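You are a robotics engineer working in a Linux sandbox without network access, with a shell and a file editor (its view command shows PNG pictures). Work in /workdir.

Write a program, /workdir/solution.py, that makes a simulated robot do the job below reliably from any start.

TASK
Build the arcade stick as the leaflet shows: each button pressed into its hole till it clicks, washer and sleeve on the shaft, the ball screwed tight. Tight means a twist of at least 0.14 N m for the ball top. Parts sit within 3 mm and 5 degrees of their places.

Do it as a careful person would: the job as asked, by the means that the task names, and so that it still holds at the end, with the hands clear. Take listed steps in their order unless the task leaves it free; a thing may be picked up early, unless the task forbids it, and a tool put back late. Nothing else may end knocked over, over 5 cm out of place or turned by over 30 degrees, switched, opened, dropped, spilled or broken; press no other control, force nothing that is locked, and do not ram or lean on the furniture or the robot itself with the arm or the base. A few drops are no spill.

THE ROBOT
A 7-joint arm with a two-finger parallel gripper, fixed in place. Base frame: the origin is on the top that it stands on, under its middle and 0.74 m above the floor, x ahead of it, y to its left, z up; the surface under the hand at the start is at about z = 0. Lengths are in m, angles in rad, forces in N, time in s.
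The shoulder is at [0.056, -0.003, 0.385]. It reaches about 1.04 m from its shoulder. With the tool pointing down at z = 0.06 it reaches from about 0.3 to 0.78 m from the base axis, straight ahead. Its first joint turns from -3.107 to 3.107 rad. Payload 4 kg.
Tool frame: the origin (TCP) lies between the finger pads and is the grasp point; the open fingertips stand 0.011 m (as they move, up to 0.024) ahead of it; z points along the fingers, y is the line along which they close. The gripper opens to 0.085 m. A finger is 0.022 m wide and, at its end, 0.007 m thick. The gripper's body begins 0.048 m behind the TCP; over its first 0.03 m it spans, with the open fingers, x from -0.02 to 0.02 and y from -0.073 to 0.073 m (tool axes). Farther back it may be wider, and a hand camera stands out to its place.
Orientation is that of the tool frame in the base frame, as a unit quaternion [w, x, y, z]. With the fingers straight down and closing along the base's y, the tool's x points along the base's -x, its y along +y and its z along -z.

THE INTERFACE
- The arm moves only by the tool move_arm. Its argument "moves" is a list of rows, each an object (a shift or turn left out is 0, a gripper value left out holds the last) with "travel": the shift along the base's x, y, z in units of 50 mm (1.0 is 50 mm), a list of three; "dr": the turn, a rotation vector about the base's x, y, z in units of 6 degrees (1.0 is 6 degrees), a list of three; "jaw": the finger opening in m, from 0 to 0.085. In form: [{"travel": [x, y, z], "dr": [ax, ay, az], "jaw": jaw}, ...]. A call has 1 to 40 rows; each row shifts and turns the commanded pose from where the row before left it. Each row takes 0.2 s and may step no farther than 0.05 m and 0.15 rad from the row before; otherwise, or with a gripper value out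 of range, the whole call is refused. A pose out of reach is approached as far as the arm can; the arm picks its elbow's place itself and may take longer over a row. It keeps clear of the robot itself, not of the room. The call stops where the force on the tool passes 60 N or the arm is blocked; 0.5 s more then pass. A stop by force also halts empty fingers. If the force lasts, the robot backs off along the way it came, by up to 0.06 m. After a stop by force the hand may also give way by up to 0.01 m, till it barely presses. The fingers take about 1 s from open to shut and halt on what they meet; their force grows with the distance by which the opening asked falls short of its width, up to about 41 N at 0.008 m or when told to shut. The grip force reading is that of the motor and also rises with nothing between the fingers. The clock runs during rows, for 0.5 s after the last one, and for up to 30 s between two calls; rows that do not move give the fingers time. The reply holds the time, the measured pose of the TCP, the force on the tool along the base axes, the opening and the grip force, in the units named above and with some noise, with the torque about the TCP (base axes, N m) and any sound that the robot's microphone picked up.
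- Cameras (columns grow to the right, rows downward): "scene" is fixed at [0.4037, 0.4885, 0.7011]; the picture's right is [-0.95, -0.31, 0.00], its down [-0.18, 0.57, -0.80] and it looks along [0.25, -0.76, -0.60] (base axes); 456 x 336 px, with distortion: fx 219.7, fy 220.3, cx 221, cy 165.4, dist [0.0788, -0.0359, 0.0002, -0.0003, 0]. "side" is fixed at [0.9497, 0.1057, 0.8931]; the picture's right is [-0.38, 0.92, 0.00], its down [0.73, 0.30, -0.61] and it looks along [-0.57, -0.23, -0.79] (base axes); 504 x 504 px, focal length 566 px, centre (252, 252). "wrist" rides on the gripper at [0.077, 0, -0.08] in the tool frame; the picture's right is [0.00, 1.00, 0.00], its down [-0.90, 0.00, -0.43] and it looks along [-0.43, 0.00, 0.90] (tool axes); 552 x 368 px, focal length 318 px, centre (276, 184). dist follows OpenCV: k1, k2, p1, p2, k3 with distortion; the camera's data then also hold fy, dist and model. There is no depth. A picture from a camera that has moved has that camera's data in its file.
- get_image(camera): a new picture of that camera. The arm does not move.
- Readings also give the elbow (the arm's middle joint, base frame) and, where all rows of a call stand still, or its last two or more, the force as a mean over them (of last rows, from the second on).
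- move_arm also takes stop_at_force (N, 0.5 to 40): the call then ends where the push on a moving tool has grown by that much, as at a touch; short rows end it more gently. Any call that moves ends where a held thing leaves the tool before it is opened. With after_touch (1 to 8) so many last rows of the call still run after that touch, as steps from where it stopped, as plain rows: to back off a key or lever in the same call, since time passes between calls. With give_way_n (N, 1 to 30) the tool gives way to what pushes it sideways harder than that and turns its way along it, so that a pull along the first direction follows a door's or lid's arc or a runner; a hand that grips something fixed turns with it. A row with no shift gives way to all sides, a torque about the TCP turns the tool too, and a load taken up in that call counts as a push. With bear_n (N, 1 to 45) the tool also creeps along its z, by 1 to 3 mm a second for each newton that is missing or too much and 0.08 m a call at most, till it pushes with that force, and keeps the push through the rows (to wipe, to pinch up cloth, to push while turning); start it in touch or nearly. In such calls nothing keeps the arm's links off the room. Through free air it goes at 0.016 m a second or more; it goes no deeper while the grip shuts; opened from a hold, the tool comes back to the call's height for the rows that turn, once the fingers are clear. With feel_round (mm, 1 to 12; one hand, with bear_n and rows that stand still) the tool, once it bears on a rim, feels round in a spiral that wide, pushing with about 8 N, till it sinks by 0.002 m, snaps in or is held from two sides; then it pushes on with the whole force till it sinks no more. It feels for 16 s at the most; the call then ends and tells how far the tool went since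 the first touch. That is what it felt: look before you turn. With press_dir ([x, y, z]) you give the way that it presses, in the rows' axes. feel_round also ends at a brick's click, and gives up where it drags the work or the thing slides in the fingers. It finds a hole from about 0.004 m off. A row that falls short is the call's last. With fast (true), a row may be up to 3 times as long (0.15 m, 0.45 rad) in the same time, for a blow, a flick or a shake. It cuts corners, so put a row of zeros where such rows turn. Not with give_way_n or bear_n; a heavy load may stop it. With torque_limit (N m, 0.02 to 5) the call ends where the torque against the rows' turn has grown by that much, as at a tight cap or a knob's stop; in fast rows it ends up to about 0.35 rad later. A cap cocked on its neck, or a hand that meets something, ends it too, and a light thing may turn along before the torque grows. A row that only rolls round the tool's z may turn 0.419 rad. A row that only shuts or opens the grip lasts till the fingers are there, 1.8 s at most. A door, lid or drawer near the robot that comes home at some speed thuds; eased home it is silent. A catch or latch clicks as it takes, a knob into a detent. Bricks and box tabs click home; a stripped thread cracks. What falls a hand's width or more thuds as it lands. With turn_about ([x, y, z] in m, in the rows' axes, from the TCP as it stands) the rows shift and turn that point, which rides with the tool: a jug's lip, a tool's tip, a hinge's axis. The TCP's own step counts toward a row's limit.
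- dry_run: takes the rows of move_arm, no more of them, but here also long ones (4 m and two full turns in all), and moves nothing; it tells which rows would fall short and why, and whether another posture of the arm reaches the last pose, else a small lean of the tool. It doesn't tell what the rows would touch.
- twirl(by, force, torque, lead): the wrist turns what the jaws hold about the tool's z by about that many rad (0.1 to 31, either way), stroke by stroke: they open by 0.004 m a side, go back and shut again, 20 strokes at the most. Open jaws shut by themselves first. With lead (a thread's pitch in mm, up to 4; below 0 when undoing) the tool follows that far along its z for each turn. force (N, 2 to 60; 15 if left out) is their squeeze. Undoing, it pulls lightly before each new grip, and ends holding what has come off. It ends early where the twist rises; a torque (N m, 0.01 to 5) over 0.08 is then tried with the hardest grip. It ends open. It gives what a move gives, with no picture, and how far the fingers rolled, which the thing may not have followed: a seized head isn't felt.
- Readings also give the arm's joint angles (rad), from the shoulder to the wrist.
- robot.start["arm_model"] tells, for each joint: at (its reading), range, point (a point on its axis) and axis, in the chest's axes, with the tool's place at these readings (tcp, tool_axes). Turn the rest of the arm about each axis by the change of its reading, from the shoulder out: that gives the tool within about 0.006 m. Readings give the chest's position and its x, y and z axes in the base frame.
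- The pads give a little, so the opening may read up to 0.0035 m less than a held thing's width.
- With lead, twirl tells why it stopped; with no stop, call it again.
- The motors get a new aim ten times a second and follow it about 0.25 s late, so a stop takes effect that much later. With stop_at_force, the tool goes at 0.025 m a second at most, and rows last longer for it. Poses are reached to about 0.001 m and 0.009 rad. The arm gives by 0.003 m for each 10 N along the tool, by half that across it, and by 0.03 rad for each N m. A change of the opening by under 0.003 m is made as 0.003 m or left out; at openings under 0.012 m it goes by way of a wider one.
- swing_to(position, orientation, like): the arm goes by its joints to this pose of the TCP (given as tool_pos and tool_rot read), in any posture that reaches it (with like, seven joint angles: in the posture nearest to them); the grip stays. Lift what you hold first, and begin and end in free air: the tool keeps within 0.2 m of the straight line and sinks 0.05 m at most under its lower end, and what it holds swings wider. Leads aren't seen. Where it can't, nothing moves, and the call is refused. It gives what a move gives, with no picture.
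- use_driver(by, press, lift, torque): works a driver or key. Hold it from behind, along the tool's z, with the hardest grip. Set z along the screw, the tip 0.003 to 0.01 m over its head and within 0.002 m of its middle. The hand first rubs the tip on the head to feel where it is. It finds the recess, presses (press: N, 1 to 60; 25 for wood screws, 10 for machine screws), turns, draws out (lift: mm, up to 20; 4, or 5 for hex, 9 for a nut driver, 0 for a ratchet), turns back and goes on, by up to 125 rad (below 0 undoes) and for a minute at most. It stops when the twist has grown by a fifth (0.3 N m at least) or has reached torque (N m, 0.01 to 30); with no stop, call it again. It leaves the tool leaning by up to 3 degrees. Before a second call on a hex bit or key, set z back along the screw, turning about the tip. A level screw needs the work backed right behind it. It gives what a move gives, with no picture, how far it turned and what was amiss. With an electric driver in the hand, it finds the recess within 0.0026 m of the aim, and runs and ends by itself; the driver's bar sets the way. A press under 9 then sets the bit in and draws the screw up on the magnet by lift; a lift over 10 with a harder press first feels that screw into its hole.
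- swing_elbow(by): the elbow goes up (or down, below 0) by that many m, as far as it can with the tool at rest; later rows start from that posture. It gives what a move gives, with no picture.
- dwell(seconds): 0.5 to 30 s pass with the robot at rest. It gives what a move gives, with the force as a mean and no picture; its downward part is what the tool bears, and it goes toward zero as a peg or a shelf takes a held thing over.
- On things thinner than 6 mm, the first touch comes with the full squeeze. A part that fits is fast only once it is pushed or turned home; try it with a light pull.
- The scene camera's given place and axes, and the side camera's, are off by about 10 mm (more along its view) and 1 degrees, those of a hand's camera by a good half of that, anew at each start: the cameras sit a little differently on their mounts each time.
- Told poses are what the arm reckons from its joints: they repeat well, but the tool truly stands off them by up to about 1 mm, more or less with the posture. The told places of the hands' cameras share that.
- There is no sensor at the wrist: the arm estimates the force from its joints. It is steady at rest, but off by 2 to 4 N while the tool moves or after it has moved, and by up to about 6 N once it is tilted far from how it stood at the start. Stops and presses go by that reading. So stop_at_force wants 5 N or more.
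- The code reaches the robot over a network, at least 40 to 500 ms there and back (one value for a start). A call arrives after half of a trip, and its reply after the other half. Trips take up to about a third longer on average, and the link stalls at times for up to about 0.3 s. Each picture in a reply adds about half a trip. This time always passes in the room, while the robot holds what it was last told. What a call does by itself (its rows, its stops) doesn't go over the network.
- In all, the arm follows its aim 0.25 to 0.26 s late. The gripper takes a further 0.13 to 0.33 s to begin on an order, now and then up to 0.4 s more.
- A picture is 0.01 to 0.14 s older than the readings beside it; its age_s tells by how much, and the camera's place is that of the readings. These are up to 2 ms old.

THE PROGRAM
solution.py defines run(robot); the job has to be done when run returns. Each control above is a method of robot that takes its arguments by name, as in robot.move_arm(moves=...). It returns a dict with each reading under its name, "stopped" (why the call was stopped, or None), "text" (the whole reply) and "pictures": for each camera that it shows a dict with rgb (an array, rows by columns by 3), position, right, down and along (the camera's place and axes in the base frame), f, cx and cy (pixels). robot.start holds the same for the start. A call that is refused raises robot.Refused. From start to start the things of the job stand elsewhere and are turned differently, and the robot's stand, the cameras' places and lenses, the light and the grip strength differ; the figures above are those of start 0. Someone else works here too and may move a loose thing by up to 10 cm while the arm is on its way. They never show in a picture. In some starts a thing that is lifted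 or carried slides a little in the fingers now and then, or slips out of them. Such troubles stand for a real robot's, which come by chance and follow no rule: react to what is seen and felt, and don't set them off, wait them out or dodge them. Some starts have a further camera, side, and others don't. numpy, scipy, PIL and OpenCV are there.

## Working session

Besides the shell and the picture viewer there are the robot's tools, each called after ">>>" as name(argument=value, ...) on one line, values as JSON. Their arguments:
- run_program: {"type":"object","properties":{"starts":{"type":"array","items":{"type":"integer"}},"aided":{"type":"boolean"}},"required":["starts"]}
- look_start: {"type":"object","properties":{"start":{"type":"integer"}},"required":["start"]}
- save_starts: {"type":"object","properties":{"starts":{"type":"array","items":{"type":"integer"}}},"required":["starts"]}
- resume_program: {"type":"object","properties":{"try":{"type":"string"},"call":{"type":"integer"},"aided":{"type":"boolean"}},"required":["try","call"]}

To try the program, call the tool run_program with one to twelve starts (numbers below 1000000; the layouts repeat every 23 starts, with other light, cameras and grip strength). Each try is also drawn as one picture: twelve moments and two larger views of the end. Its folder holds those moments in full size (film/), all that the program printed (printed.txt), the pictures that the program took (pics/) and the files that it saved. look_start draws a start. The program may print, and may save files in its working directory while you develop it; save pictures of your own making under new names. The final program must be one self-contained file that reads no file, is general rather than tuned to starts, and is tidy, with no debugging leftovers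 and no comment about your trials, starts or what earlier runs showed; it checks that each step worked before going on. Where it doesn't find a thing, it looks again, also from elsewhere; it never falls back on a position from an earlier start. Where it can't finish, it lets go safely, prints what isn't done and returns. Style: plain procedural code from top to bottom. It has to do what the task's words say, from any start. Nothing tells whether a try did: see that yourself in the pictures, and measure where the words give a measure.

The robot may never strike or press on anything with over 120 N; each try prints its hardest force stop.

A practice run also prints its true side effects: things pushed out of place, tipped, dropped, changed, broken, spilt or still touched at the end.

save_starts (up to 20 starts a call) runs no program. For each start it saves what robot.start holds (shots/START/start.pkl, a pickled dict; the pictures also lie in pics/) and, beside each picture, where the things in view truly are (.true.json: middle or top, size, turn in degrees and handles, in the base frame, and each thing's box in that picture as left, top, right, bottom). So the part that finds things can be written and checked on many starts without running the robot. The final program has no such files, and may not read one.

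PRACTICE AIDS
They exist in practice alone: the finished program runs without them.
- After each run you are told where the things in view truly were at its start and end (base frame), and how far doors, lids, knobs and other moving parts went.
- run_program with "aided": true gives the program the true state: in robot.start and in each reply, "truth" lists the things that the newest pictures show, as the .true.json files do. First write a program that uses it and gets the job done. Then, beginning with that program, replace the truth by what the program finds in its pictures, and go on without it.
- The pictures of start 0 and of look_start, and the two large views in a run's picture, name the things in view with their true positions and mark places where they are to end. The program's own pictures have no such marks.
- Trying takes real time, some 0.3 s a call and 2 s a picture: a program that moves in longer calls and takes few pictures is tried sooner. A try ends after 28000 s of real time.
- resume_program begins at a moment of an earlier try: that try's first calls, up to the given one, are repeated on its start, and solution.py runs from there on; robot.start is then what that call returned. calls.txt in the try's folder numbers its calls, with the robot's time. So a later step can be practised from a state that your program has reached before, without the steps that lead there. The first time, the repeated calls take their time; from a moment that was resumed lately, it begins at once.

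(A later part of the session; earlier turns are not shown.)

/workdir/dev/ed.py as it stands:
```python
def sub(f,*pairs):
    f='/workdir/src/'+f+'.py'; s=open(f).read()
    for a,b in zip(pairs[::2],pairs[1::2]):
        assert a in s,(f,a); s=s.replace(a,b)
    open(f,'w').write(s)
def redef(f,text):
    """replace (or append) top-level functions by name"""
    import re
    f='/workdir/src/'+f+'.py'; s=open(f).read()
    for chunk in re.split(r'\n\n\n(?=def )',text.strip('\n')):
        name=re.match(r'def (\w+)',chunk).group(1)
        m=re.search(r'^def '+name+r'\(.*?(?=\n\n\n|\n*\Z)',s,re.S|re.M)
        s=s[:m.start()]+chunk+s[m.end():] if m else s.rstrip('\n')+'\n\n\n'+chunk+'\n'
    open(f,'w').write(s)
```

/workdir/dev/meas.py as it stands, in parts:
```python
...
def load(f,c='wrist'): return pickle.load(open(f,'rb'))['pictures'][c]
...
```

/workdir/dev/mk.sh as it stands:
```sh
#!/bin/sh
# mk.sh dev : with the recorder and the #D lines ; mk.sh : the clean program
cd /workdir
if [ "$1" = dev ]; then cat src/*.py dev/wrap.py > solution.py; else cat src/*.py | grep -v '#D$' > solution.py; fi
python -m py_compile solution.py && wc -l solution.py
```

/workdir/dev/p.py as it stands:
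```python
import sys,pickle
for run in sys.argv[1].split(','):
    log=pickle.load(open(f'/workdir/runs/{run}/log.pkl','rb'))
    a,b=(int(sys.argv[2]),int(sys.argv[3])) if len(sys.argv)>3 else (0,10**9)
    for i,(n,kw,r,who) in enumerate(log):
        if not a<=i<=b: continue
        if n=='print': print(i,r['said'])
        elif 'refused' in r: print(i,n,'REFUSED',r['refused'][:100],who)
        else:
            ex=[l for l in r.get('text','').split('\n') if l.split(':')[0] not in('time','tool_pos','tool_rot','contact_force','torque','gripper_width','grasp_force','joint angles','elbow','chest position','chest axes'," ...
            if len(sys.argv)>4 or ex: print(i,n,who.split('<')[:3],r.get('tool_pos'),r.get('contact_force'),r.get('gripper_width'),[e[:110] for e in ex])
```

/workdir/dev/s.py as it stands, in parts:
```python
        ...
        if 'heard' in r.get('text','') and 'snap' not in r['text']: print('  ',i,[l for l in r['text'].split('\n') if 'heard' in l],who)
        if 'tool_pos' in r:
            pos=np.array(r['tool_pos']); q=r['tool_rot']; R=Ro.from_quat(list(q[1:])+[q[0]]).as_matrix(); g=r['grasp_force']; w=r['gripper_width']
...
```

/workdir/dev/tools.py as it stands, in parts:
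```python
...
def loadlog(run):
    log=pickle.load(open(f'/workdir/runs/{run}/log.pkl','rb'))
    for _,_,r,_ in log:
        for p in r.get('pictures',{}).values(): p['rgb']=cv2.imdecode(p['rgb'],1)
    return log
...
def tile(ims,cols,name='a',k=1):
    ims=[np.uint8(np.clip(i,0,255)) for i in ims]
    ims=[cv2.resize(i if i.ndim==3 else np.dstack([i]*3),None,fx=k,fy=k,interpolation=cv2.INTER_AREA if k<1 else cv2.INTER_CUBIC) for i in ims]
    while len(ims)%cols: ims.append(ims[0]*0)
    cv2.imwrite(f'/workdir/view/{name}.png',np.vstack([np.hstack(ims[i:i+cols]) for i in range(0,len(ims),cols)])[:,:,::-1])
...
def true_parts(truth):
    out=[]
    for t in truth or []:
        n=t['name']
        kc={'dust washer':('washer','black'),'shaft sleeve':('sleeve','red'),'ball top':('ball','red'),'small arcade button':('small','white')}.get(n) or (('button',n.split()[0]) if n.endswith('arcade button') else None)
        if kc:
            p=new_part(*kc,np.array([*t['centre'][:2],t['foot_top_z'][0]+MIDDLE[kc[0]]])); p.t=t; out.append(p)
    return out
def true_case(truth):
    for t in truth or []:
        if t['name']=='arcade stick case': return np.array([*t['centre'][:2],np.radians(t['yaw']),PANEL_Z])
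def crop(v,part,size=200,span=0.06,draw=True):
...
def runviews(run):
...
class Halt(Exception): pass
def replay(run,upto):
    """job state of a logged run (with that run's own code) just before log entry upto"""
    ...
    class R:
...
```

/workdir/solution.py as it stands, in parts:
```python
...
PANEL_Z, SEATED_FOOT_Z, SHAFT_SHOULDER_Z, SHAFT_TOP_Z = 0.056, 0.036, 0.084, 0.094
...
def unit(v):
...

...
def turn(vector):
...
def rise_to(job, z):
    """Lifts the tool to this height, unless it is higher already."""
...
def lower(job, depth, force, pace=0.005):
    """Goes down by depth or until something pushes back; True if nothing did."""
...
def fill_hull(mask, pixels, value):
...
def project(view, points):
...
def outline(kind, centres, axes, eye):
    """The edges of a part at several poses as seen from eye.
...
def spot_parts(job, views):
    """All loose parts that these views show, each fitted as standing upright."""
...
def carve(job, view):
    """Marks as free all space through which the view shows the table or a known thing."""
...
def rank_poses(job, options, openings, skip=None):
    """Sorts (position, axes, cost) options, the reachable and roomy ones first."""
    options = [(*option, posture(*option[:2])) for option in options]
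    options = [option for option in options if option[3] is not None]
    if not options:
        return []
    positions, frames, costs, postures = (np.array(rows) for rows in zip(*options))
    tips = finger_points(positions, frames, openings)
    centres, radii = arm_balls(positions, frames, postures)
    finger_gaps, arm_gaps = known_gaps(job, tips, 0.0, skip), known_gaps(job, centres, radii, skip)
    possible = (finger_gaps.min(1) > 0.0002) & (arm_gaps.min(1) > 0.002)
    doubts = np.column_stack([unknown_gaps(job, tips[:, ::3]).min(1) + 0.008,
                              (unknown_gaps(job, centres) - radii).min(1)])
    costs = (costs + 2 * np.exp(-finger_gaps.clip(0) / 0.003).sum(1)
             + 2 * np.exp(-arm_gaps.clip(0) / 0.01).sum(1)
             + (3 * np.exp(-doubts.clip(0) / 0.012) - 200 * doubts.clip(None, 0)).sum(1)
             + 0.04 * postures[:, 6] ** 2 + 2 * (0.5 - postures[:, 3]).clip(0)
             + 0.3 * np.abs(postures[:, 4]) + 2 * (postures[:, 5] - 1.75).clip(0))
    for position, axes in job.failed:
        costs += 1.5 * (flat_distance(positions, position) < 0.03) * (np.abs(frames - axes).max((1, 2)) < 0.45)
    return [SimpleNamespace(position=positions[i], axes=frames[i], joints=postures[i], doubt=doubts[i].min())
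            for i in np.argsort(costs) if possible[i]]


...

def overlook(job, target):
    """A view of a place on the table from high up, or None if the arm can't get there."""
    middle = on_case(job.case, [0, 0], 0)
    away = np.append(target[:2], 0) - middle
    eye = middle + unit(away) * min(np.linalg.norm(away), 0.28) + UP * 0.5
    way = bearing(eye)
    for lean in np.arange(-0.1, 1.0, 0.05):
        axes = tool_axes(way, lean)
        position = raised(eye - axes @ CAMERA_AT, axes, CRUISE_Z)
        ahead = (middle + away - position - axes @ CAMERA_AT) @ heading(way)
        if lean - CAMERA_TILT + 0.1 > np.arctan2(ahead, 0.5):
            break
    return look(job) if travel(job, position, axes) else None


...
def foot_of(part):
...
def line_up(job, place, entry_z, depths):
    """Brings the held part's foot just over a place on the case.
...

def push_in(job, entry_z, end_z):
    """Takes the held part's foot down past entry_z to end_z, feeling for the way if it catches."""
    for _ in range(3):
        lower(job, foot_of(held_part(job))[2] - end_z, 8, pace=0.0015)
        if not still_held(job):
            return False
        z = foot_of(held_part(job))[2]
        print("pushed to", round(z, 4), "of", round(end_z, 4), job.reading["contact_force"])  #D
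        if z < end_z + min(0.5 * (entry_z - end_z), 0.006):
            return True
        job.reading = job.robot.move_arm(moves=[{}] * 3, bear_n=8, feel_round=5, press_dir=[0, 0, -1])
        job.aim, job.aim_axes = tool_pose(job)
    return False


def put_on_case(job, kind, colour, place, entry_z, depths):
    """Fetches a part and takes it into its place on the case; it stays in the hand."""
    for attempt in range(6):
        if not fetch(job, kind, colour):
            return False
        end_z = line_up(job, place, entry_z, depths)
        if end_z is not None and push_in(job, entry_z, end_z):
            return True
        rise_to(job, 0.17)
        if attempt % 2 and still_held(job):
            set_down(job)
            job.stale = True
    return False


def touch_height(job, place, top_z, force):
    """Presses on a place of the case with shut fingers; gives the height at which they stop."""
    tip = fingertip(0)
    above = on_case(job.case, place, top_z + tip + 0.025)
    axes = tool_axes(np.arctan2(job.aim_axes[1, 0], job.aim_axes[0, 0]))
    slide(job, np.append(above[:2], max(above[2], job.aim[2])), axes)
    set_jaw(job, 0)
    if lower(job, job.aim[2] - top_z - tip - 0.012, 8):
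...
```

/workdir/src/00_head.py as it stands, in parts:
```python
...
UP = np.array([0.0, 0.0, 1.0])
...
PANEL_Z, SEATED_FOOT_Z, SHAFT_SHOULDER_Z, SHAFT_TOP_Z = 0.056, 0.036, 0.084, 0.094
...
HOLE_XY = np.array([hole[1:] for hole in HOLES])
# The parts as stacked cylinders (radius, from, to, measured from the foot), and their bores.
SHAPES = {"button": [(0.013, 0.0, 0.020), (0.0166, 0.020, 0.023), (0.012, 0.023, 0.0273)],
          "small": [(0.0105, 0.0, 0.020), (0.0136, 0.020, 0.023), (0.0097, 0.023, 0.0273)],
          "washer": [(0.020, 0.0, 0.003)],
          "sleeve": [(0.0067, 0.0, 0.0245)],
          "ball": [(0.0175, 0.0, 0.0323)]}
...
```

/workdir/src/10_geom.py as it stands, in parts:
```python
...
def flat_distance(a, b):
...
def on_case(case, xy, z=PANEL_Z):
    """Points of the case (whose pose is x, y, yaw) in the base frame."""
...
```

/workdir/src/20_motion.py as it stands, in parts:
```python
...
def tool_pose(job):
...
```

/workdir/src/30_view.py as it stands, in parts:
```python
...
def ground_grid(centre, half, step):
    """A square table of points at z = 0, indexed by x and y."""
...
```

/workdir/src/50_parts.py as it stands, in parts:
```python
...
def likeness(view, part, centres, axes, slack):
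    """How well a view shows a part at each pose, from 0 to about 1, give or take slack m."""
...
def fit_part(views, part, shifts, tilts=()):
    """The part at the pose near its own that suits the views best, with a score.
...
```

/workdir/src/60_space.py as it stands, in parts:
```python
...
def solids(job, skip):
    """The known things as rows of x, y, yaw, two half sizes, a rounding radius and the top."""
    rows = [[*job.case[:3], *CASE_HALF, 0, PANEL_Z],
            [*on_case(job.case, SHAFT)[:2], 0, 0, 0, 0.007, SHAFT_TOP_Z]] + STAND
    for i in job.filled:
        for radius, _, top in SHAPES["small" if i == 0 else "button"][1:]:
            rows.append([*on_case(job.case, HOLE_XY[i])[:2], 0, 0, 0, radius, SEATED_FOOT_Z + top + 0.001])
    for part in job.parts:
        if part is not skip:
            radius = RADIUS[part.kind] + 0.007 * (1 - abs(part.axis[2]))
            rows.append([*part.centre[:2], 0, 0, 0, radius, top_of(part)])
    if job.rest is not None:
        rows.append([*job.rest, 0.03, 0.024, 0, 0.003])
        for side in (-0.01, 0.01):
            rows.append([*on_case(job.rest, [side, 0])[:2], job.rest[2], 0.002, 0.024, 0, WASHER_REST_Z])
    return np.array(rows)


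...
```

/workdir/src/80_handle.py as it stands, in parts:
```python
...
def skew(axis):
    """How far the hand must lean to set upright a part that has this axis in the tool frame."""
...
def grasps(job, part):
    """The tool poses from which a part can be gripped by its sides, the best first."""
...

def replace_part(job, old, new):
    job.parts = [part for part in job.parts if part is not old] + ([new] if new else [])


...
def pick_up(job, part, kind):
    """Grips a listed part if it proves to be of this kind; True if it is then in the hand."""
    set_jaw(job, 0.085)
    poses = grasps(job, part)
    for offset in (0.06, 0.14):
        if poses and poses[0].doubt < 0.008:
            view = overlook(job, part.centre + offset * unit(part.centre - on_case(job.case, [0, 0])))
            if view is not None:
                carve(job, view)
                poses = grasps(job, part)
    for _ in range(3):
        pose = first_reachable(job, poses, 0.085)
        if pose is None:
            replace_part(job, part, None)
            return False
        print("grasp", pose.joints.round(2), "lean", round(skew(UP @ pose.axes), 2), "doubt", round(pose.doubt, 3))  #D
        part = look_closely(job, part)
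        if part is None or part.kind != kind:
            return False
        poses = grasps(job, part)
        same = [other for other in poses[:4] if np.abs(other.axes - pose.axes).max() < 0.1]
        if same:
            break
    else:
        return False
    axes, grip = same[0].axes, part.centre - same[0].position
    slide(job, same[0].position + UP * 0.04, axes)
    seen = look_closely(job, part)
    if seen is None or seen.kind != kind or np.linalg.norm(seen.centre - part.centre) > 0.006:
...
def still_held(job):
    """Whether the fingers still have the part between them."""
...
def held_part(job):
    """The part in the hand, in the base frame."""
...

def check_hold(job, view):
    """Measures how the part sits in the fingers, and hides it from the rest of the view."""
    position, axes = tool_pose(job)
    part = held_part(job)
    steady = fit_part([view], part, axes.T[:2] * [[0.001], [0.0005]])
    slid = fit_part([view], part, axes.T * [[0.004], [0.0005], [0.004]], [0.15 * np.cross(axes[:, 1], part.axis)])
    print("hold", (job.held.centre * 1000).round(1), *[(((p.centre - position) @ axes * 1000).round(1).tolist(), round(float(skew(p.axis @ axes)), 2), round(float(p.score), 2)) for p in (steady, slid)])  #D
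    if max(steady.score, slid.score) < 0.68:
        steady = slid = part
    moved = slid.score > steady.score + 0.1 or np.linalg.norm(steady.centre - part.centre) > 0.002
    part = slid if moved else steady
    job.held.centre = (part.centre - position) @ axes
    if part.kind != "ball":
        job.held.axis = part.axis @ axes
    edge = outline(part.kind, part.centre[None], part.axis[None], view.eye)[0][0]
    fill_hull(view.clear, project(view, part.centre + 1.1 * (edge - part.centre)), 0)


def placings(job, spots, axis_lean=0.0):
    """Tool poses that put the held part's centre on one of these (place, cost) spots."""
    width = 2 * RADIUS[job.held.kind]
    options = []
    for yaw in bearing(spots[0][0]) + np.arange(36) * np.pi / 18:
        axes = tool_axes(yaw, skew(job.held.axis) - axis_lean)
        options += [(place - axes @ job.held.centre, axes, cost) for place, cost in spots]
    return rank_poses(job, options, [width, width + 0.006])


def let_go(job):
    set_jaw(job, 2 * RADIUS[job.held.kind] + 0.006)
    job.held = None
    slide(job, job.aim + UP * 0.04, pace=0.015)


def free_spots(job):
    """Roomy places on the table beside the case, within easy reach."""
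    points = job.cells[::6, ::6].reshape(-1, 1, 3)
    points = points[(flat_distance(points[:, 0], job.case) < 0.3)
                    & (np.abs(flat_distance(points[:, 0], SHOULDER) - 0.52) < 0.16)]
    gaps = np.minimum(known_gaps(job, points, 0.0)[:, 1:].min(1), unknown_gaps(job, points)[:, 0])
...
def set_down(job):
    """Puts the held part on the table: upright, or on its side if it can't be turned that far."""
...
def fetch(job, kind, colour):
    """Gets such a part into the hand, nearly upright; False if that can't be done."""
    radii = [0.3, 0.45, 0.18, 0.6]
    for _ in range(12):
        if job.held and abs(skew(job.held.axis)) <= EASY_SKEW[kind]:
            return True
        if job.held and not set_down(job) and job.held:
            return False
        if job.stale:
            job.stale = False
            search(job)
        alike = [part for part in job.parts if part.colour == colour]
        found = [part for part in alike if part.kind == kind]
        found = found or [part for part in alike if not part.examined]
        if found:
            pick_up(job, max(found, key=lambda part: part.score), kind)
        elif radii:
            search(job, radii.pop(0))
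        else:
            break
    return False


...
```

```bash
cd /workdir && python dev/p.py 013_start4 84 92 | cut -c1-150;  python dev/p.py 013_start4 | grep -i '60 N\|blocked\|passes\|force on the tool [pr]' | cut -c1-220;  python dev/p.py 013_start3 | grep -A14 'STEP sleeve' | cut -c1-150; python dev/p.py 013_start2 80 100 | grep hold; python dev/p.py 013_start12 383 400 | grep hold
cat > dev/a.py <<'E'
from tools import *
ims=[]
log,get=runviews('013_start4')
for i in range(85,110):
    if log[i][0]!='print' and i in (85,89,92,94,95,97,98,102,108): print(i,log[i][2].get('tool_pos'),[(t['centre'],t['tilt']) for t in log[i][2]['truth'] if t['name']=='red arcade button' and t['centre'][2]>.03])
print(on_case(true_case(log[85][2]['truth']),HOLE_XY[1]))
ims+=[get(85).raw,get(89).raw,get(270).raw]
log,get=runviews('013_start3')
k=[i for i,l in enumerate(log) if l[2].get('said','').startswith('STEP sleeve')][0]
ims+=[get([i for i,l in enumerate(log) if i>k and l[0]=='get_image' and 'line_up' in l[3]][0]).raw]
tile(ims,2)
E
cd dev; python a.py
```

```text
85 hold [ 1.9  0.  17.4] ([2.8, 0.4, 17.4], -0.4, 0.61) ([-0.1, 0.5, 21.1], -0.37, 0.73)
86 case [ 0.6219  0.2614 -2.3543  0.0565] shift [  3.9  -2.1 -55.9]
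89 hold [-0.1  0.5 21.1] ([-0.1, 1.2, 21.1], -0.37, 0.81) ([0.5, 1.2, 20.3], -0.38, 0.82)
90 case [ 0.6217  0.2611 -2.3534  0.0567] shift [ 0.2 -0.  -6.3]
92 move_arm ['slide', 'lower', 'push_in'] [0.6459, 0.2615, 0.0927] [1.9, 1.6, 1.3] 0.0328 ['stopped in row 8: the force on the tool changed by as much
312 move_arm ['slide', 'travel', 'first_reachable'] [0.1076, -0.2599, 0.1703] [1.6, 0.2, 10.1] 0.0857 ['stops so far: 1, the hardest at 60 N', 'stopped in row 7: the force on the tool passed its limit at 60 N (the readin
313 move_arm ['slide', 'rise_to', 'travel'] [0.1179, -0.2706, 0.3689] [1.3, 0.5, -0.5] 0.0853 ['stops so far: 1, the hardest at 60 N']
314 swing_to ['swing', '', 'genexpr>'] [0.098, -0.2509, 0.3703] [1.7, 0.9, -0.3] 0.0853 ['stops so far: 1, the hardest at 60 N']
315 move_arm ['slide', 'travel', 'first_reachable'] [0.0978, -0.2508, 0.1167] [1.7, 0.0, 0.3] 0.0853 ['stops so far: 1, the hardest at 60 N']
319 move_arm ['set_jaw', 'search', 'fetch'] [0.0981, -0.2509, 0.1167] [1.6, 0.0, 0.5] 0.0853 ['stops so far: 1, the hardest at 60 N']
320 move_arm ['slide', 'rise_to', 'travel'] [0.098, -0.2504, 0.3702] [1.3, 0.6, -0.9] 0.0853 ['stops so far: 1, the hardest at 60 N']
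321 swing_to ['swing', '', 'genexpr>'] [0.5821, 0.2416, 0.3985] [-0.1, 0.6, 0.9] 0.0853 ['stops so far: 1, the hardest at 60 N']
324 swing_to ['swing', '', 'genexpr>'] [0.7183, 0.306, 0.4113] [0.1, -0.6, 0.9] 0.0853 ['stops so far: 1, the hardest at 60 N']
325 swing_to ['swing', '', 'genexpr>'] [0.8058, 0.3471, 0.3928] [0.4, -0.1, 0.8] 0.0853 ['stops so far: 1, the hardest at 60 N']
327 swing_to ['swing', '', 'genexpr>'] [0.6565, 0.5086, 0.3973] [0.4, -0.5, 0.4] 0.0853 ['stops so far: 1, the hardest at 60 N']
329 swing_to ['swing', '', 'genexpr>'] [0.5505, 0.5017, 0.4129] [0.1, 0.6, 0.9] 0.0853 ['stops so far: 1, the hardest at 60 N']
330 swing_to ['swing', '', 'genexpr>'] [0.4213, 0.4471, 0.3985] [-0.2, 0.4, 1.6] 0.0853 ['stops so far: 1, the hardest at 60 N']
332 swing_to ['swing', '', 'genexpr>'] [0.3325, 0.256, 0.4032] [0.9, 0.3, 0.0] 0.0853 ['stops so far: 1, the hardest at 60 N']
334 swing_to ['swing', '', 'genexpr>'] [0.432, 0.0433, 0.4036] [-0.6, 0.9, 0.4] 0.0853 ['stops so far: 1, the hardest at 60 N']
336 swing_to ['swing', '', 'genexpr>'] [0.6354, -0.0118, 0.3985] [-0.2, 0.0, 0.0] 0.0853 ['stops so far: 1, the hardest at 60 N']
338 swing_to ['swing', '', 'genexpr>'] [0.7609, 0.0508, 0.412] [0.2, -0.3, 1.4] 0.0853 ['stops so far: 1, the hardest at 60 N']
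339 swing_to ['swing', '', 'genexpr>'] [0.8325, 0.13, 0.3958] [0.5, 0.2, 1.3] 0.0853 ['stops so far: 1, the hardest at 60 N']
341 move_arm ['set_jaw', 'pick_up', 'fetch'] [0.8326, 0.1297, 0.396] [0.5, 0.4, 1.3] 0.0853 ['stops so far: 1, the hardest at 60 N']
342 swing_to ['swing', '', 'genexpr>'] [0.7034, 0.314, 0.2739] [1.1, -0.1, 0.0] 0.0853 ['stops so far: 1, the hardest at 60 N']
343 swing_to ['swing', '', 'genexpr>'] [0.4973, 0.4003, 0.1707] [0.7, -0.1, 1.2] 0.0853 ['stops so far: 1, the hardest at 60 N']
344 move_arm ['slide', 'travel', 'first_reachable'] [0.4978, 0.4008, 0.1231] [0.9, 0.7, 0.2] 0.0853 ['stops so far: 1, the hardest at 60 N']
348 move_arm ['set_jaw', 'pick_up', 'fetch'] [0.4977, 0.4006, 0.1233] [0.9, 0.9, -0.1] 0.0853 ['stops so far: 1, the hardest at 60 N']
349 swing_to ['swing', '', 'genexpr>'] [0.6381, 0.2674, 0.1793] [0.5, 0.9, 0.3] 0.0853 ['stops so far: 1, the hardest at 60 N']
353 move_arm ['set_jaw', 'pick_up', 'fetch'] [0.638, 0.2677, 0.1794] [0.4, 1.0, 0.3] 0.0853 ['stops so far: 1, the hardest at 60 N']
354 swing_to ['swing', '', 'genexpr>'] [0.6095, 0.2985, 0.1791] [0.5, 0.1, 0.3] 0.0853 ['stops so far: 1, the hardest at 60 N']
358 move_arm ['set_jaw', 'pick_up', 'fetch'] [0.6096, 0.2983, 0.1789] [0.6, 0.1, 0.3] 0.0853 ['stops so far: 1, the hardest at 60 N']
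359 swing_to ['swing', '', 'genexpr>'] [0.5537, 0.4282, 0.1174] [1.0, 0.4, -0.3] 0.0853 ['stops so far: 1, the hardest at 60 N']
363 move_arm ['set_jaw', 'pick_up', 'fetch'] [0.5539, 0.428, 0.1175] [1.1, 0.6, 0.0] 0.0853 ['stops so far: 1, the hardest at 60 N']
364 move_arm ['slide', 'rise_to', 'travel'] [0.5537, 0.4277, 0.3699] [1.1, 0.3, -1.1] 0.0853 ['stops so far: 1, the hardest at 60 N']
365 swing_to ['swing', '', 'genexpr>'] [0.5128, 0.208, 0.4092] [0.5, 0.3, 0.3] 0.0853 ['stops so far: 1, the hardest at 60 N']
366 swing_to ['swing', '', 'genexpr>'] [0.3333, 0.0307, 0.3704] [2.9, 0.0, 0.6] 0.0853 ['stops so far: 1, the hardest at 60 N']
367 move_arm ['slide', 'travel', 'first_reachable'] [0.304, 0.0247, 0.1183] [1.0, 0.0, 0.0] 0.0853 ['stops so far: 1, the hardest at 60 N']
371 move_arm ['slide', 'rise_to', 'run'] [0.304, 0.0249, 0.2509] [1.2, 0.6, 0.0] 0.0853 ['stops so far: 1, the hardest at 60 N']
401 STEP sleeve 556.4
407 grasp [-0.48  1.41  0.    0.54  0.16  1.05 -0.83] lean 0.2 doubt 0.051
409 seen red sleeve [ 0.7092 -0.3873  0.0123] [0. 0. 1.] 1.12
412 seen red sleeve [ 0.7095 -0.3867  0.0123] [0. 0. 1.] 1.07
421 hold [-1.2  0.  20.8] ([1.3, -0.7, 20.8], 0.2, 0.9) ([4.0, -0.7, 17.3], 0.28, 0.89)
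423 move_arm ['slide', 'lower', 'set_down'] [0.6312, -0.1354, 0.0327] [2.2, -0.4, 0.8] 0.014 ['stopped in row 6: the force on the tool changed by as m
450 grasp [-0.23  1.11  0.    1.29 -0.    0.75  1.22] lean 0.0 doubt 0.059
452 seen red sleeve [ 0.635  -0.1353  0.0123] [0. 0. 1.] 1.11
455 seen red sleeve [ 0.6351 -0.1347  0.0123] [0. 0. 1.] 1.07
463 hold [-0.   0.  19.8] ([-0.6, 0.4, 19.8], -0.0, 0.84) ([-3.4, 0.4, 23.7], -0.01, 0.9)
465 move_arm ['slide', 'lower', 'set_down'] [0.598, -0.0997, 0.0321] [-0.4, 0.6, 0.3] 0.0131 ['stopped in row 9: the force on the tool changed by as m
492 grasp [-0.19  1.04  0.    1.48 -0.    0.62  0.7 ] lean 0.0 doubt 0.074
494 seen red sleeve [ 0.5968 -0.1001  0.0123] [0. 0. 1.] 1.16
497 seen red sleeve [ 0.5975 -0.1003  0.0123] [0. 0. 1.] 1.15
505 hold [ 0.6 -0.  20.2] ([0.5, -0.3, 20.2], -0.0, 0.93) ([-1.3, -0.3, 22.4], -0.01, 0.97)
82 hold [-0.1  0.  17.5] ([-0.5, 0.9, 17.5], 0.0, 0.71) ([3.8, 0.1, 16.6], 0.3, 0.84)
86 hold [ 3.8  0.1 16.6] ([3.0, 1.1, 16.6], 0.3, 0.71) ([2.0, 0.8, 17.9], 0.36, 0.72)
385 hold [ 0.1  0.  17.8] ([-1.3, 1.8, 17.8], 0.0, 0.66) ([4.3, 1.1, 16.4], 0.34, 0.72)
389 hold [ 4.3  1.1 16.4] ([5.1, 1.5, 16.4], 0.34, 0.66) ([5.5, 0.9, 15.0], 0.29, 0.69)
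92 [0.6459, 0.2615, 0.0927] [([0.644, 0.264, 0.07], 0)]
94 [0.6411, 0.2663, 0.087] [([0.641, 0.266, 0.066], 29)]
95 [0.6413, 0.2663, 0.0871] [([0.641, 0.266, 0.066], 29)]
97 [0.6413, 0.2663, 0.087] [([0.638, 0.268, 0.062], 37)]
98 [0.6412, 0.2658, 0.1271] [([0.638, 0.268, 0.062], 37)]
102 [0.6392, 0.2671, 0.1016] [([0.638, 0.268, 0.062], 38)]
108 [0.6394, 0.2679, 0.1018] [([0.638, 0.269, 0.062], 38)]Traceback (most recent call last):
  File "/workdir/dev/a.py", line 6, in <module>
    print(on_case(true_case(log[85][2]['truth']),HOLE_XY[1]))
                            ~~~~~~~~~~^^^^^^^^^
KeyError: 'truth'
```

View /workdir/view/a.png

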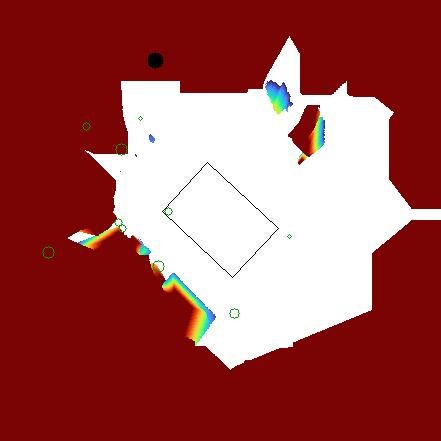

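```bash
cd /workdir && sed -i "s/and 'mean' not in l\]/and 'mean' not in l and 'stops so far' not in l]/" dev/p.py && cat > dev/a.py <<'E'
from tools import *
ims=[];ims2=[]
for run,idx in (('013_start4',(84,88)),('013_start2',(81,85)),('013_start12',(384,388,204))):
    log,get=runviews(run)
    for i in idx:
        v=get(i); pos,R=tool_pose(v.job); p=min(true_parts(v.truth),key=lambda p:np.linalg.norm(p.centre-pos))
        q=fit_part([v],p,R.T*np.array([[.003],[.001],[.0001]]),[R[:,0]*0.2]); ims.append(crop(v,q,230,0.05,False)); ims2.append(crop(v,q,230,0.05))
        print(i,p.t['tilt'],((p.t['centre']-pos)@R*1000).round(1),((q.centre-0.0057*q.axis-pos)@R*1000).round(1),round(np.degrees(np.arccos(q.axis[2]))),p.t['size'])
tile(ims+ims2,7)
E
cd dev; python a.py
```

```text
84 0 [ 5.4 -0.1 22. ] [ 5.1  0.5 22.6] 1 [0.033, 0.033, 0.029]
88 0 [ 6.2  0.6 22. ] [ 5.   0.3 21.2] 11 [0.033, 0.033, 0.029]
81 1 [ 1.4 -1.3 23.1] [ 0.4  0.4 23.7] 13 [0.033, 0.033, 0.029]
85 17 [ 1.8 -0.6 22.9] [-5.3  1.1 28.2] 4 [0.033, 0.033, 0.029]
384 0 [-0.8  0.6 23.6] [ 0.3  2.4 23.1] 13 [0.033, 0.033, 0.029]
388 19 [-1.4  1.2 23. ] [-5.2  2.  28.5] 10 [0.033, 0.033, 0.029]
204 3 [-2.8 -0.2 23.3] [-3.2  2.2 23.9] 4 [0.033, 0.033, 0.029]
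```

View /workdir/view/a.png

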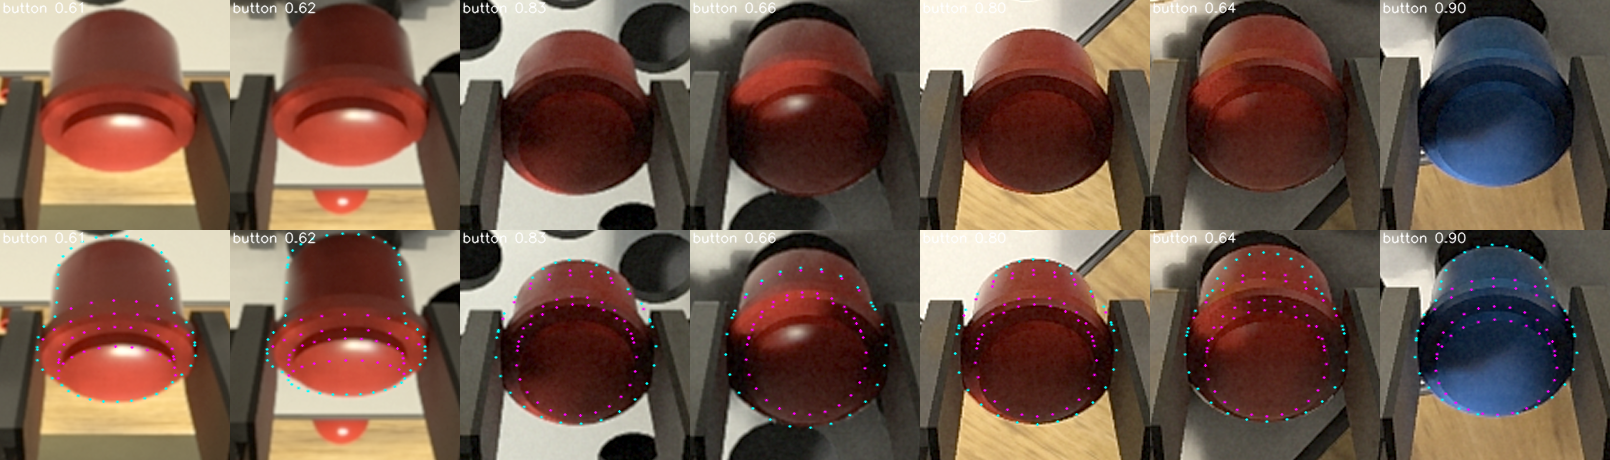

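```bash
cd /workdir && cat > dev/mkset.py <<'E'
# collects small close-up and in-hand samples with truth
from tools import *
D=[]
for run in sys.argv[1:]:
    log,get=runviews(run)
    for i,l in enumerate(log):
        if l[0]=='get_image' and any(w in l[3] for w in('look_closely','line_up','set_down')):
            v=get(i); pos,R=tool_pose(v.job); P=true_parts(v.truth)
            if not P: continue
            p=min(P,key=lambda p:np.linalg.norm(p.centre-pos)); hand='look_closely' not in l[3]
            if p.t['tilt']>1 or flat_distance(p.centre,pos)>0.03: continue
            for k in ('relief',): setattr(v,k,np.float16(getattr(v,k)))
            v.tint={p.colour:np.float16(v.tint[p.colour])}; del v.rgb,v.table; v.job=None; v.truth=None; v.pos,v.R,v.hand,v.run=pos,R,hand,run
            D.append((v,p))
pickle.dump(D,open('set.pkl','wb')); print(len(D))
E
cat > dev/a.py <<'E'
from tools import *
D=pickle.load(open('set.pkl','rb'))
def mk(kind,x):
    x=np.array(x)/1000
    SHAPES[kind]=[(x[0],x[1],x[2]),(x[3],x[2],x[4]),(x[5],x[4],x[6])] if len(x)==7 else [tuple(x)]
for kind,x in (('button',[14,2,20,16.5,23,12,26]),('small',[11,2,20,13.5,23,9.5,26]),('sleeve',[6.7,0,24.5]),('washer',[20,0,3])):
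    S=[d for d in D if d[1].kind==kind]; S=S[::len(S)//40+1]
    for v,p in S: v.relief=np.float32(v.relief); v.tint={k:np.float32(a) for k,a in v.tint.items()}
    S=[(v,fit_part([v],p,0.002*np.eye(3)[:2])) for v,p in S]
    G=ground_grid([0,0],0.0009,0.0003).reshape(-1,3)
    def f(x):
        mk(kind,x); return np.mean([likeness(v,p,p.centre+G,G*0+UP,0).max() for v,p in S])
    b=f(x); print(kind,len(S),sum(v.hand for v,p in S),b)
    for st in (1,1,.5,.5,.5,.25,.25):
        for k in range(len(x)):
            for d in (st,-st):
                y=list(x); y[k]+=d; c=f(y)
                if c>b: b,x=c,y; break
        mk(kind,x); S=[(v,fit_part([v],p,0.001*np.eye(3)[:2])) for v,p in S]; b=f(x)
    print(x,b)
E
cd dev; python mkset.py 013_start{0,2,3,4,6,12} 012_start1; python a.py
```

```text
330
button 38 12 0.83355904
[14, 1, 21, 16.5, 22, 12, 26] 0.8660479
small 28 14 0.70371825
[12, 2.5, 21.75, 13.75, 22.75, 9.0, 26.25] 0.80097675
sleeve 24 8 1.0168368
[6.7, 0.5, 24.5] 1.0228289
washer 26 10 0.97468525
[20, 1, 3] 0.98716635
```

```bash
cd /workdir/dev && python - <<'E'
s=open('s.py').read()
a=s.index("        if 'tool_pos' in r:")
s=s[:a]+'''        if 'tool_pos' in r and r.get('truth'):
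            pos=np.array(r['tool_pos']); q=r['tool_rot']; R=Ro.from_quat(list(q[1:])+[q[0]]).as_matrix(); w=r['gripper_width']
            t=min([t for t in r['truth'] if 'size' in t and t['size'][0]<.05] or r['truth'],key=lambda t:np.linalg.norm(t['centre']-pos-R[:,2]*.02)); loc=(t['centre']-pos)@R*1000
            if who.startswith('set_jaw<pick_up') and kw['moves'][0]['jaw']==0: ref=loc; ax=R[2]; t0=t['tilt']; dt0=0; T0=r['time']; continue
            if 'let_go' in who or n=='twirl' or w<0.005:
                if ref is not None and w<0.005: print('   out',i,'after %.1fs'%(r['time']-T0),pos*100)
                ref=None
            if ref is not None and np.linalg.norm(loc)<60:
                dt=t['tilt']-np.degrees(np.arccos(min(R[2]@ax,1))) if t0<3 else 0
                if np.linalg.norm(loc-ref)>1.7 or abs(dt-dt0)>2.5: print('   slid',i,who[:22],t['name'][:14],'after %.1fs'%(r['time']-T0),loc-ref,'tilt %.0f'%dt); ref=loc; dt0=dt
'''
open('s.py','w').write(s)
E
python s.py 012; python s.py 013 | grep -v push_in
```

```text
== 012_start1 calls 278 pics 51 feel 0 grasps 12 refused 0 reach 0 Not done: washer, sleeve, ball
   slid 150 swing<<genexpr><travel green arcade b after 8.1s [1.6 0.9 0.2] tilt -0
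   slid 219 swing<<genexpr><travel blue arcade bu after 9.3s [ 0.7 -2.5 -1.1] tilt -0
   slid 262 slide<line_up<put_on_c green arcade b after 12.1s [-2.4  0.2 -0.7] tilt -0
== 012_start2 calls 298 pics 67 feel 0 grasps 11 refused 0 reach 0 Not done: yellow button 8, red button 9,
   slid 44 swing<<genexpr><travel small arcade b after 9.8s [ 0.8 -1.7 -0.3] tilt 1
   113 ['heard: thud'] swing<<genexpr><travel<first_reachable
   out 113 after 4.3s [ 35.2 -20.5  13.1]
   115 LOST button 0.0
   slid 187 swing<<genexpr><travel green arcade b after 13.2s [-1.5 -1.9 -0.5] tilt 1
   slid 227 slide<lower<set_down<f blue arcade bu after 13.9s [ 0.1 -1.3 -1.4] tilt -0
   slid 247 slide<line_up<put_on_c blue arcade bu after 9.3s [ 1.4  1.1 -0.3] tilt -0
   slid 277 swing<<genexpr><travel blue arcade bu after 5.1s [-1.8  0.7 -1.2] tilt -0
   out 348 after 1.8s [ 30.2 -23.4   7.6]
   349 LOST button 0.0
== 012_start3 calls 112 pics 36 feel 0 grasps 14 refused 0 reach 0 Not done: white button 1, red button 2, 
== 013_start0 calls 376 pics 83 feel 3 grasps 15 refused 0 reach 0 Not done: sleeve, ball
   slid 47 slide<travel<first_rea small arcade b after 12.0s [ 0.3 -1.8 -1.6] tilt 1
   slid 374 slide<rise_to<travel<f dust washer after 2.6s [ 0.3 -0.3 -2.8] tilt -0
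== 013_start2 calls 411 pics 93 feel 0 grasps 19 refused 0 reach 0 Not done: sleeve, ball
   slid 44 swing<<genexpr><travel small arcade b after 10.1s [ 0.6 -1.8 -0.3] tilt -0
   slid 222 swing<<genexpr><travel blue arcade bu after 7.5s [ 0.8  1.5 -1. ] tilt -0
   slid 289 swing<<genexpr><travel green arcade b after 15.4s [-0.4 -1.7 -0.4] tilt -0
   slid 355 swing<<genexpr><travel red arcade but after 6.1s [1.1 1.2 1.5] tilt 1
   slid 420 swing<<genexpr><travel dust washer after 7.5s [-1.4 -1.2 -0.1] tilt -0
== 013_start3 calls 387 pics 83 feel 2 grasps 16 refused 0 reach 0 Not done: sleeve, ball
== 013_start4 calls 300 pics 81 feel 7 grasps 17 refused 0 reach 0 Not done: red button 2, yellow button 3,
   slid 197 slide<line_up<put_on_c red arcade but after 10.1s [ 0.5  0.1 -1.2] tilt 3
   slid 201 slide<line_up<put_on_c red arcade but after 11.5s [ -0.8  -0.8 -11.5] tilt 13
   slid 212 swing<<genexpr><travel red arcade but after 67.4s [ 0.  -0.5  0.8] tilt 40
   slid 216 slide<line_up<put_on_c red arcade but after 69.2s [ 0.1  2.1 40.6] tilt 48
   slid 220 slide<line_up<put_on_c red arcade but after 70.5s [-0.8 -0.3 -5.2] tilt 47
== 013_start6 calls 465 pics 100 feel 1 grasps 17 refused 0 reach 0 Not done: sleeve, ball
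   slid 149 swing<<genexpr><travel yellow arcade  after 8.2s [-2.  -0.1 -0. ] tilt -0
   slid 196 slide<line_up<put_on_c green arcade b after 14.2s [ 0.7  1.3 -1. ] tilt -0
   slid 255 slide<pick_up<fetch<pu blue arcade bu after 1.4s [ 0.3 -0.5  1.7] tilt 0
   slid 257 swing<<genexpr><travel blue arcade bu after 12.7s [0.1 2.  0.2] tilt -0
   slid 291 swing<<genexpr><travel green arcade b after 10.7s [-1.1 -1.3 -0.1] tilt 1
   383 ['heard: thud'] swing<<genexpr><travel<first_reachable
   out 383 after 4.4s [46.5 20.6 14.8]
   385 LOST button 0.0
== 013_start12 calls 416 pics 89 feel 3 grasps 18 refused 0 reach 0 Not done: sleeve, ball
   slid 81 swing<<genexpr><travel red arcade but after 4.9s [-0.2 -1.4 -1. ] tilt -0
   slid 203 slide<line_up<put_on_c blue arcade bu after 10.5s [-1.8 -0.5 -0.6] tilt 0
   slid 391 slide<line_up<put_on_c red arcade but after 9.8s [-0.7  1.6 -1. ] tilt -0
```

```bash
cd /workdir/dev && sed -i 's/>1.7 or abs(dt-dt0)>2.5/>3 or abs(dt-dt0)>3/' s.py && python - <<'E'
from ed import *
sub('00_head','[(0.013, 0.0, 0.020), (0.0166, 0.020, 0.023), (0.012, 0.023, 0.0273)]','[(0.014, 0.001, 0.0205), (0.0165, 0.0205, 0.0225), (0.012, 0.0225, 0.026)]',
 '[(0.0105, 0.0, 0.020), (0.0136, 0.020, 0.023), (0.0097, 0.023, 0.0273)]','[(0.0113, 0.001, 0.0205), (0.0136, 0.0205, 0.0225), (0.0092, 0.0225, 0.026)]')
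sub('60_space','0, 0, 0, 0.007, SHAFT_TOP_Z','0, 0, 0, 0.0045, SHAFT_TOP_Z','SEATED_FOOT_Z + top + 0.001','SEATED_FOOT_Z + top + 0.0015')
E
cat > a.py <<'E'
from tools import *
log=loadlog('013_start3')
for i,l in enumerate(log):
    if l[3].startswith('slide<let_go<fit'):
        t=min(l[2]['truth'],key=lambda t:flat_distance(t['centre'],l[2]['tool_pos'])); print(t['foot_top_z'],t['tilt'],end=' ')
print()
D=pickle.load(open('set.pkl','rb')); R={}
for v,p in D:
    if not v.hand: continue
    v.relief=np.float32(v.relief); v.tint={k:np.float32(a) for k,a in v.tint.items()}
    q=fit_part([v],p,v.R.T[:2]*[[.002],[.001]]); r=fit_part([v],q,v.R.T*[[.002],[.0003],[.002]]); s=fit_part([v],q,v.R.T[:1]*.001,[0.15*v.R[:,0]])
    R.setdefault(p.kind+p.colour,[]).append([*((q.centre-p.centre)@v.R*1000)[:2],q.score*100,((r.centre-p.centre)@v.R*1000)[2],(r.score-q.score)*100,np.degrees(skew(s.axis@v.R)-skew(UP@v.R)),(s.score-q.score)*100])
    v.relief=None
np.set_printoptions(precision=1)
for k,a in R.items(): a=np.array(a); print(k,len(a),a.mean(0),a.std(0),'min score',a[:,2].min().round(),'max',np.abs(a[:,0]).max().round(1))
E
python a.py
```

```text
[0.037, 0.066] 0 [0.037, 0.066] 0 [0.037, 0.066] 0 [0.037, 0.066] 0 [0.037, 0.066] 0 [0.037, 0.066] 0 [0.037, 0.066] 0 [0.037, 0.066] 0 [0.037, 0.066] 0 
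smallwhite 14 [-1.5  0.2 69.   0.2  0.9 -1.6  2.5] [0.7 1.4 7.9 0.6 1.6 0.9 1.6] min score 50.0 max 3.1
buttonred 25 [-1.   0.  76.   1.8  5.8 -2.1  2.8] [0.9 1.4 5.9 1.2 4.5 1.1 1.9] min score 57.0 max 2.9
buttonyellow 26 [-0.8 -0.1 74.6  1.8  4.5 -1.7  2.5] [1.3 1.2 5.3 1.1 3.4 3.  2.2] min score 64.0 max 3.7
buttongreen 23 [-0.3  0.2 80.8  0.8  2.9 -1.4  2.5] [ 1.3  1.3 10.4  1.1  4.   1.6  2. ] min score 63.0 max 2.2
buttonblue 25 [-0.9  0.1 79.8  1.1  4.9 -1.1  3.2] [1.2 1.4 7.8 1.3 5.3 3.  2. ] min score 66.0 max 3.7
washerblack 10 [  0.    1.  103.8   0.7   2.1  -0.7   1.3] [1.3 1.  7.4 0.6 1.7 0.6 1.6] min score 88.0 max 2.2
sleevered 15 [-0.   0.5 91.7  1.9  6.4  1.1  1.8] [ 1.3  1.2 12.2  1.2  5.2  1.3  2. ] min score 73.0 max 2.5
```

```bash
cd /workdir/dev && python - <<'E'
from ed import *
redef('80_handle','''
def check_hold(job, view):
    """Measures how the part sits in the fingers and hides it from the rest of the view.

    False if it has slid since it was last measured.
    """
    position, axes = tool_pose(job)
    expected = held_part(job)
    steady = fit_part([view], expected, axes.T[:2] * [[0.0015], [0.001]])
    free = fit_part([view], steady, axes.T * [[0.004], [0.0005], [0.004]],
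                    [0.15 * np.cross(axes[:, 1], expected.axis)])
    print("hold", (job.held.centre * 1000).round(1), *[(((p.centre - position) @ axes * 1000).round(1).tolist(), round(float(skew(p.axis @ axes)), 2), round(float(p.score), 2)) for p in (steady, free)])  #D
    shifted = steady.score > 0.6 and abs((steady.centre - expected.centre) @ axes[:, 0]) > 0.003
    apart = np.linalg.norm(free.centre - expected.centre) > 0.006 or free.axis @ expected.axis < np.cos(0.14)
    slid = shifted or (apart and free.score > max(0.7, steady.score + 0.12))
    part = free if slid else steady if steady.score > 0.6 else expected
    job.held.centre = (part.centre - position) @ axes
    if part.kind != "ball":
        job.held.axis = part.axis @ axes
    edge = outline(part.kind, part.centre[None], part.axis[None], view.eye)[0][0]
    fill_hull(view.clear, project(view, part.centre + 1.1 * (edge - part.centre)), 0)
    return not slid


def safe_grasps(job, part):
    """Grasps that keep to space seen to be free, with more looks from above if there are none."""
    outward = unit((part.centre - on_case(job.case, [0, 0])) * [1, 1, 0])
    for angle, offset in ((0, 0.0), (0, 0.1), (1.8, 0.12), (-1.8, 0.12)):
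        poses = grasps(job, part)
        if not poses or poses[0].doubt > 0.008:
            break
        view = overlook(job, part.centre + offset * turn(UP * angle) @ outward, 0.36)
        if view is not None:
            carve(job, view)
            shown = [other for other in spot_parts(job, [view]) if other.colour == part.colour]
            if offset == 0 and not any(flat_distance(other.centre, part.centre) < 0.02 for other in shown):
                return []
    return [pose for pose in grasps(job, part) if pose.doubt > -0.004]
''')
s=open('../src/80_handle.py').read()
a=s.index('def safe_grasps'); f=s[a:]; s=s[:a].rstrip('\n')+'\n'; s=s.replace('def replace_part',f+'\n\ndef replace_part'); open('../src/80_handle.py','w').write(s)
sub('80_handle','''    poses = grasps(job, part)
    for offset in (0.06, 0.14):
        if poses and poses[0].doubt < 0.008:
            view = overlook(job, part.centre + offset * unit(part.centre - on_case(job.case, [0, 0])))
            if view is not None:
                carve(job, view)
                poses = grasps(job, part)
''','''    poses = safe_grasps(job, part)
''','''        poses = grasps(job, part)
        same =''','''        poses = grasps(job, part)
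        same =''','''        if not poses or poses[0].doubt > 0.008:
            break
''','''        if poses and poses[0].doubt > 0.008:
            return poses
''','return [pose for pose in grasps(job, part) if pose.doubt > -0.004]','return grasps(job, part)',
'for other in poses[:4] if','for other in poses[:8] if',
'''        found = found or [part for part in alike if not part.examined]
''','''        found = found or [part for part in alike
                          if not part.examined and (part.kind == "sleeve") == (kind == "sleeve")]
''')
sub('60_space','''    possible = (finger_gaps.min(1) > 0.0002) & (arm_gaps.min(1) > 0.002)
''','','''    costs = (costs + 2''','''    possible = (finger_gaps.min(1) > 0.0002) & (arm_gaps.min(1) > 0.002) & (doubts.min(1) > -0.004)
    costs = (costs + 2''')
sub('70_search','def overlook(job, target):','def overlook(job, target, roam=0.28):','''from high up, or None if the arm can't get there."""''','''from high up and within roam of the case, or None."""''','norm(away), 0.28)','norm(away), roam)')
sub('90_build','''            check_hold(job, view)
''','''            if not check_hold(job, view):
                print("NOTE slid")  #D
                return None
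''')
redef('90_build','''
def push_in(job, entry_z, end_z):
    """Takes the held part's foot down past entry_z to end_z; False if it catches on the way.

    Parts that go over the shaft feel their way on; a button would tip in the fingers.
    """
    for feels_left in (2, 1, 0) if entry_z > PANEL_Z else (0,):
        lower(job, foot_of(held_part(job))[2] - end_z, 7, pace=0.0012)
        if not still_held(job):
            return False
        z = foot_of(held_part(job))[2]
        print("pushed to", round(z, 4), "of", round(end_z, 4), job.reading["contact_force"])  #D
        if z < end_z + min(0.4 * (entry_z - end_z), 0.006):
            return True
        print("NOTE caught", job.held.kind, round(z, 4))  #D
        if feels_left:
            job.reading = job.robot.move_arm(moves=[{}] * 3, bear_n=8, feel_round=5, press_dir=[0, 0, -1])
            job.aim, job.aim_axes = tool_pose(job)
    return False


def put_on_case(job, kind, colour, place, entry_z, depths):
    """Fetches a part and takes it into its place on the case, where it stays in the hand.

    A part that has slid in the fingers or won't go in is put down and gripped afresh.
    """
    for _ in range(7):
        if not fetch(job, kind, colour):
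            return False
        end_z = line_up(job, place, entry_z, depths)
        if end_z is not None and push_in(job, entry_z, end_z):
            return True
        rise_to(job, 0.16)
        if still_held(job):
            set_down(job)
    return False
''')
E
./mk.sh dev
```

```text
1406 solution.py
```

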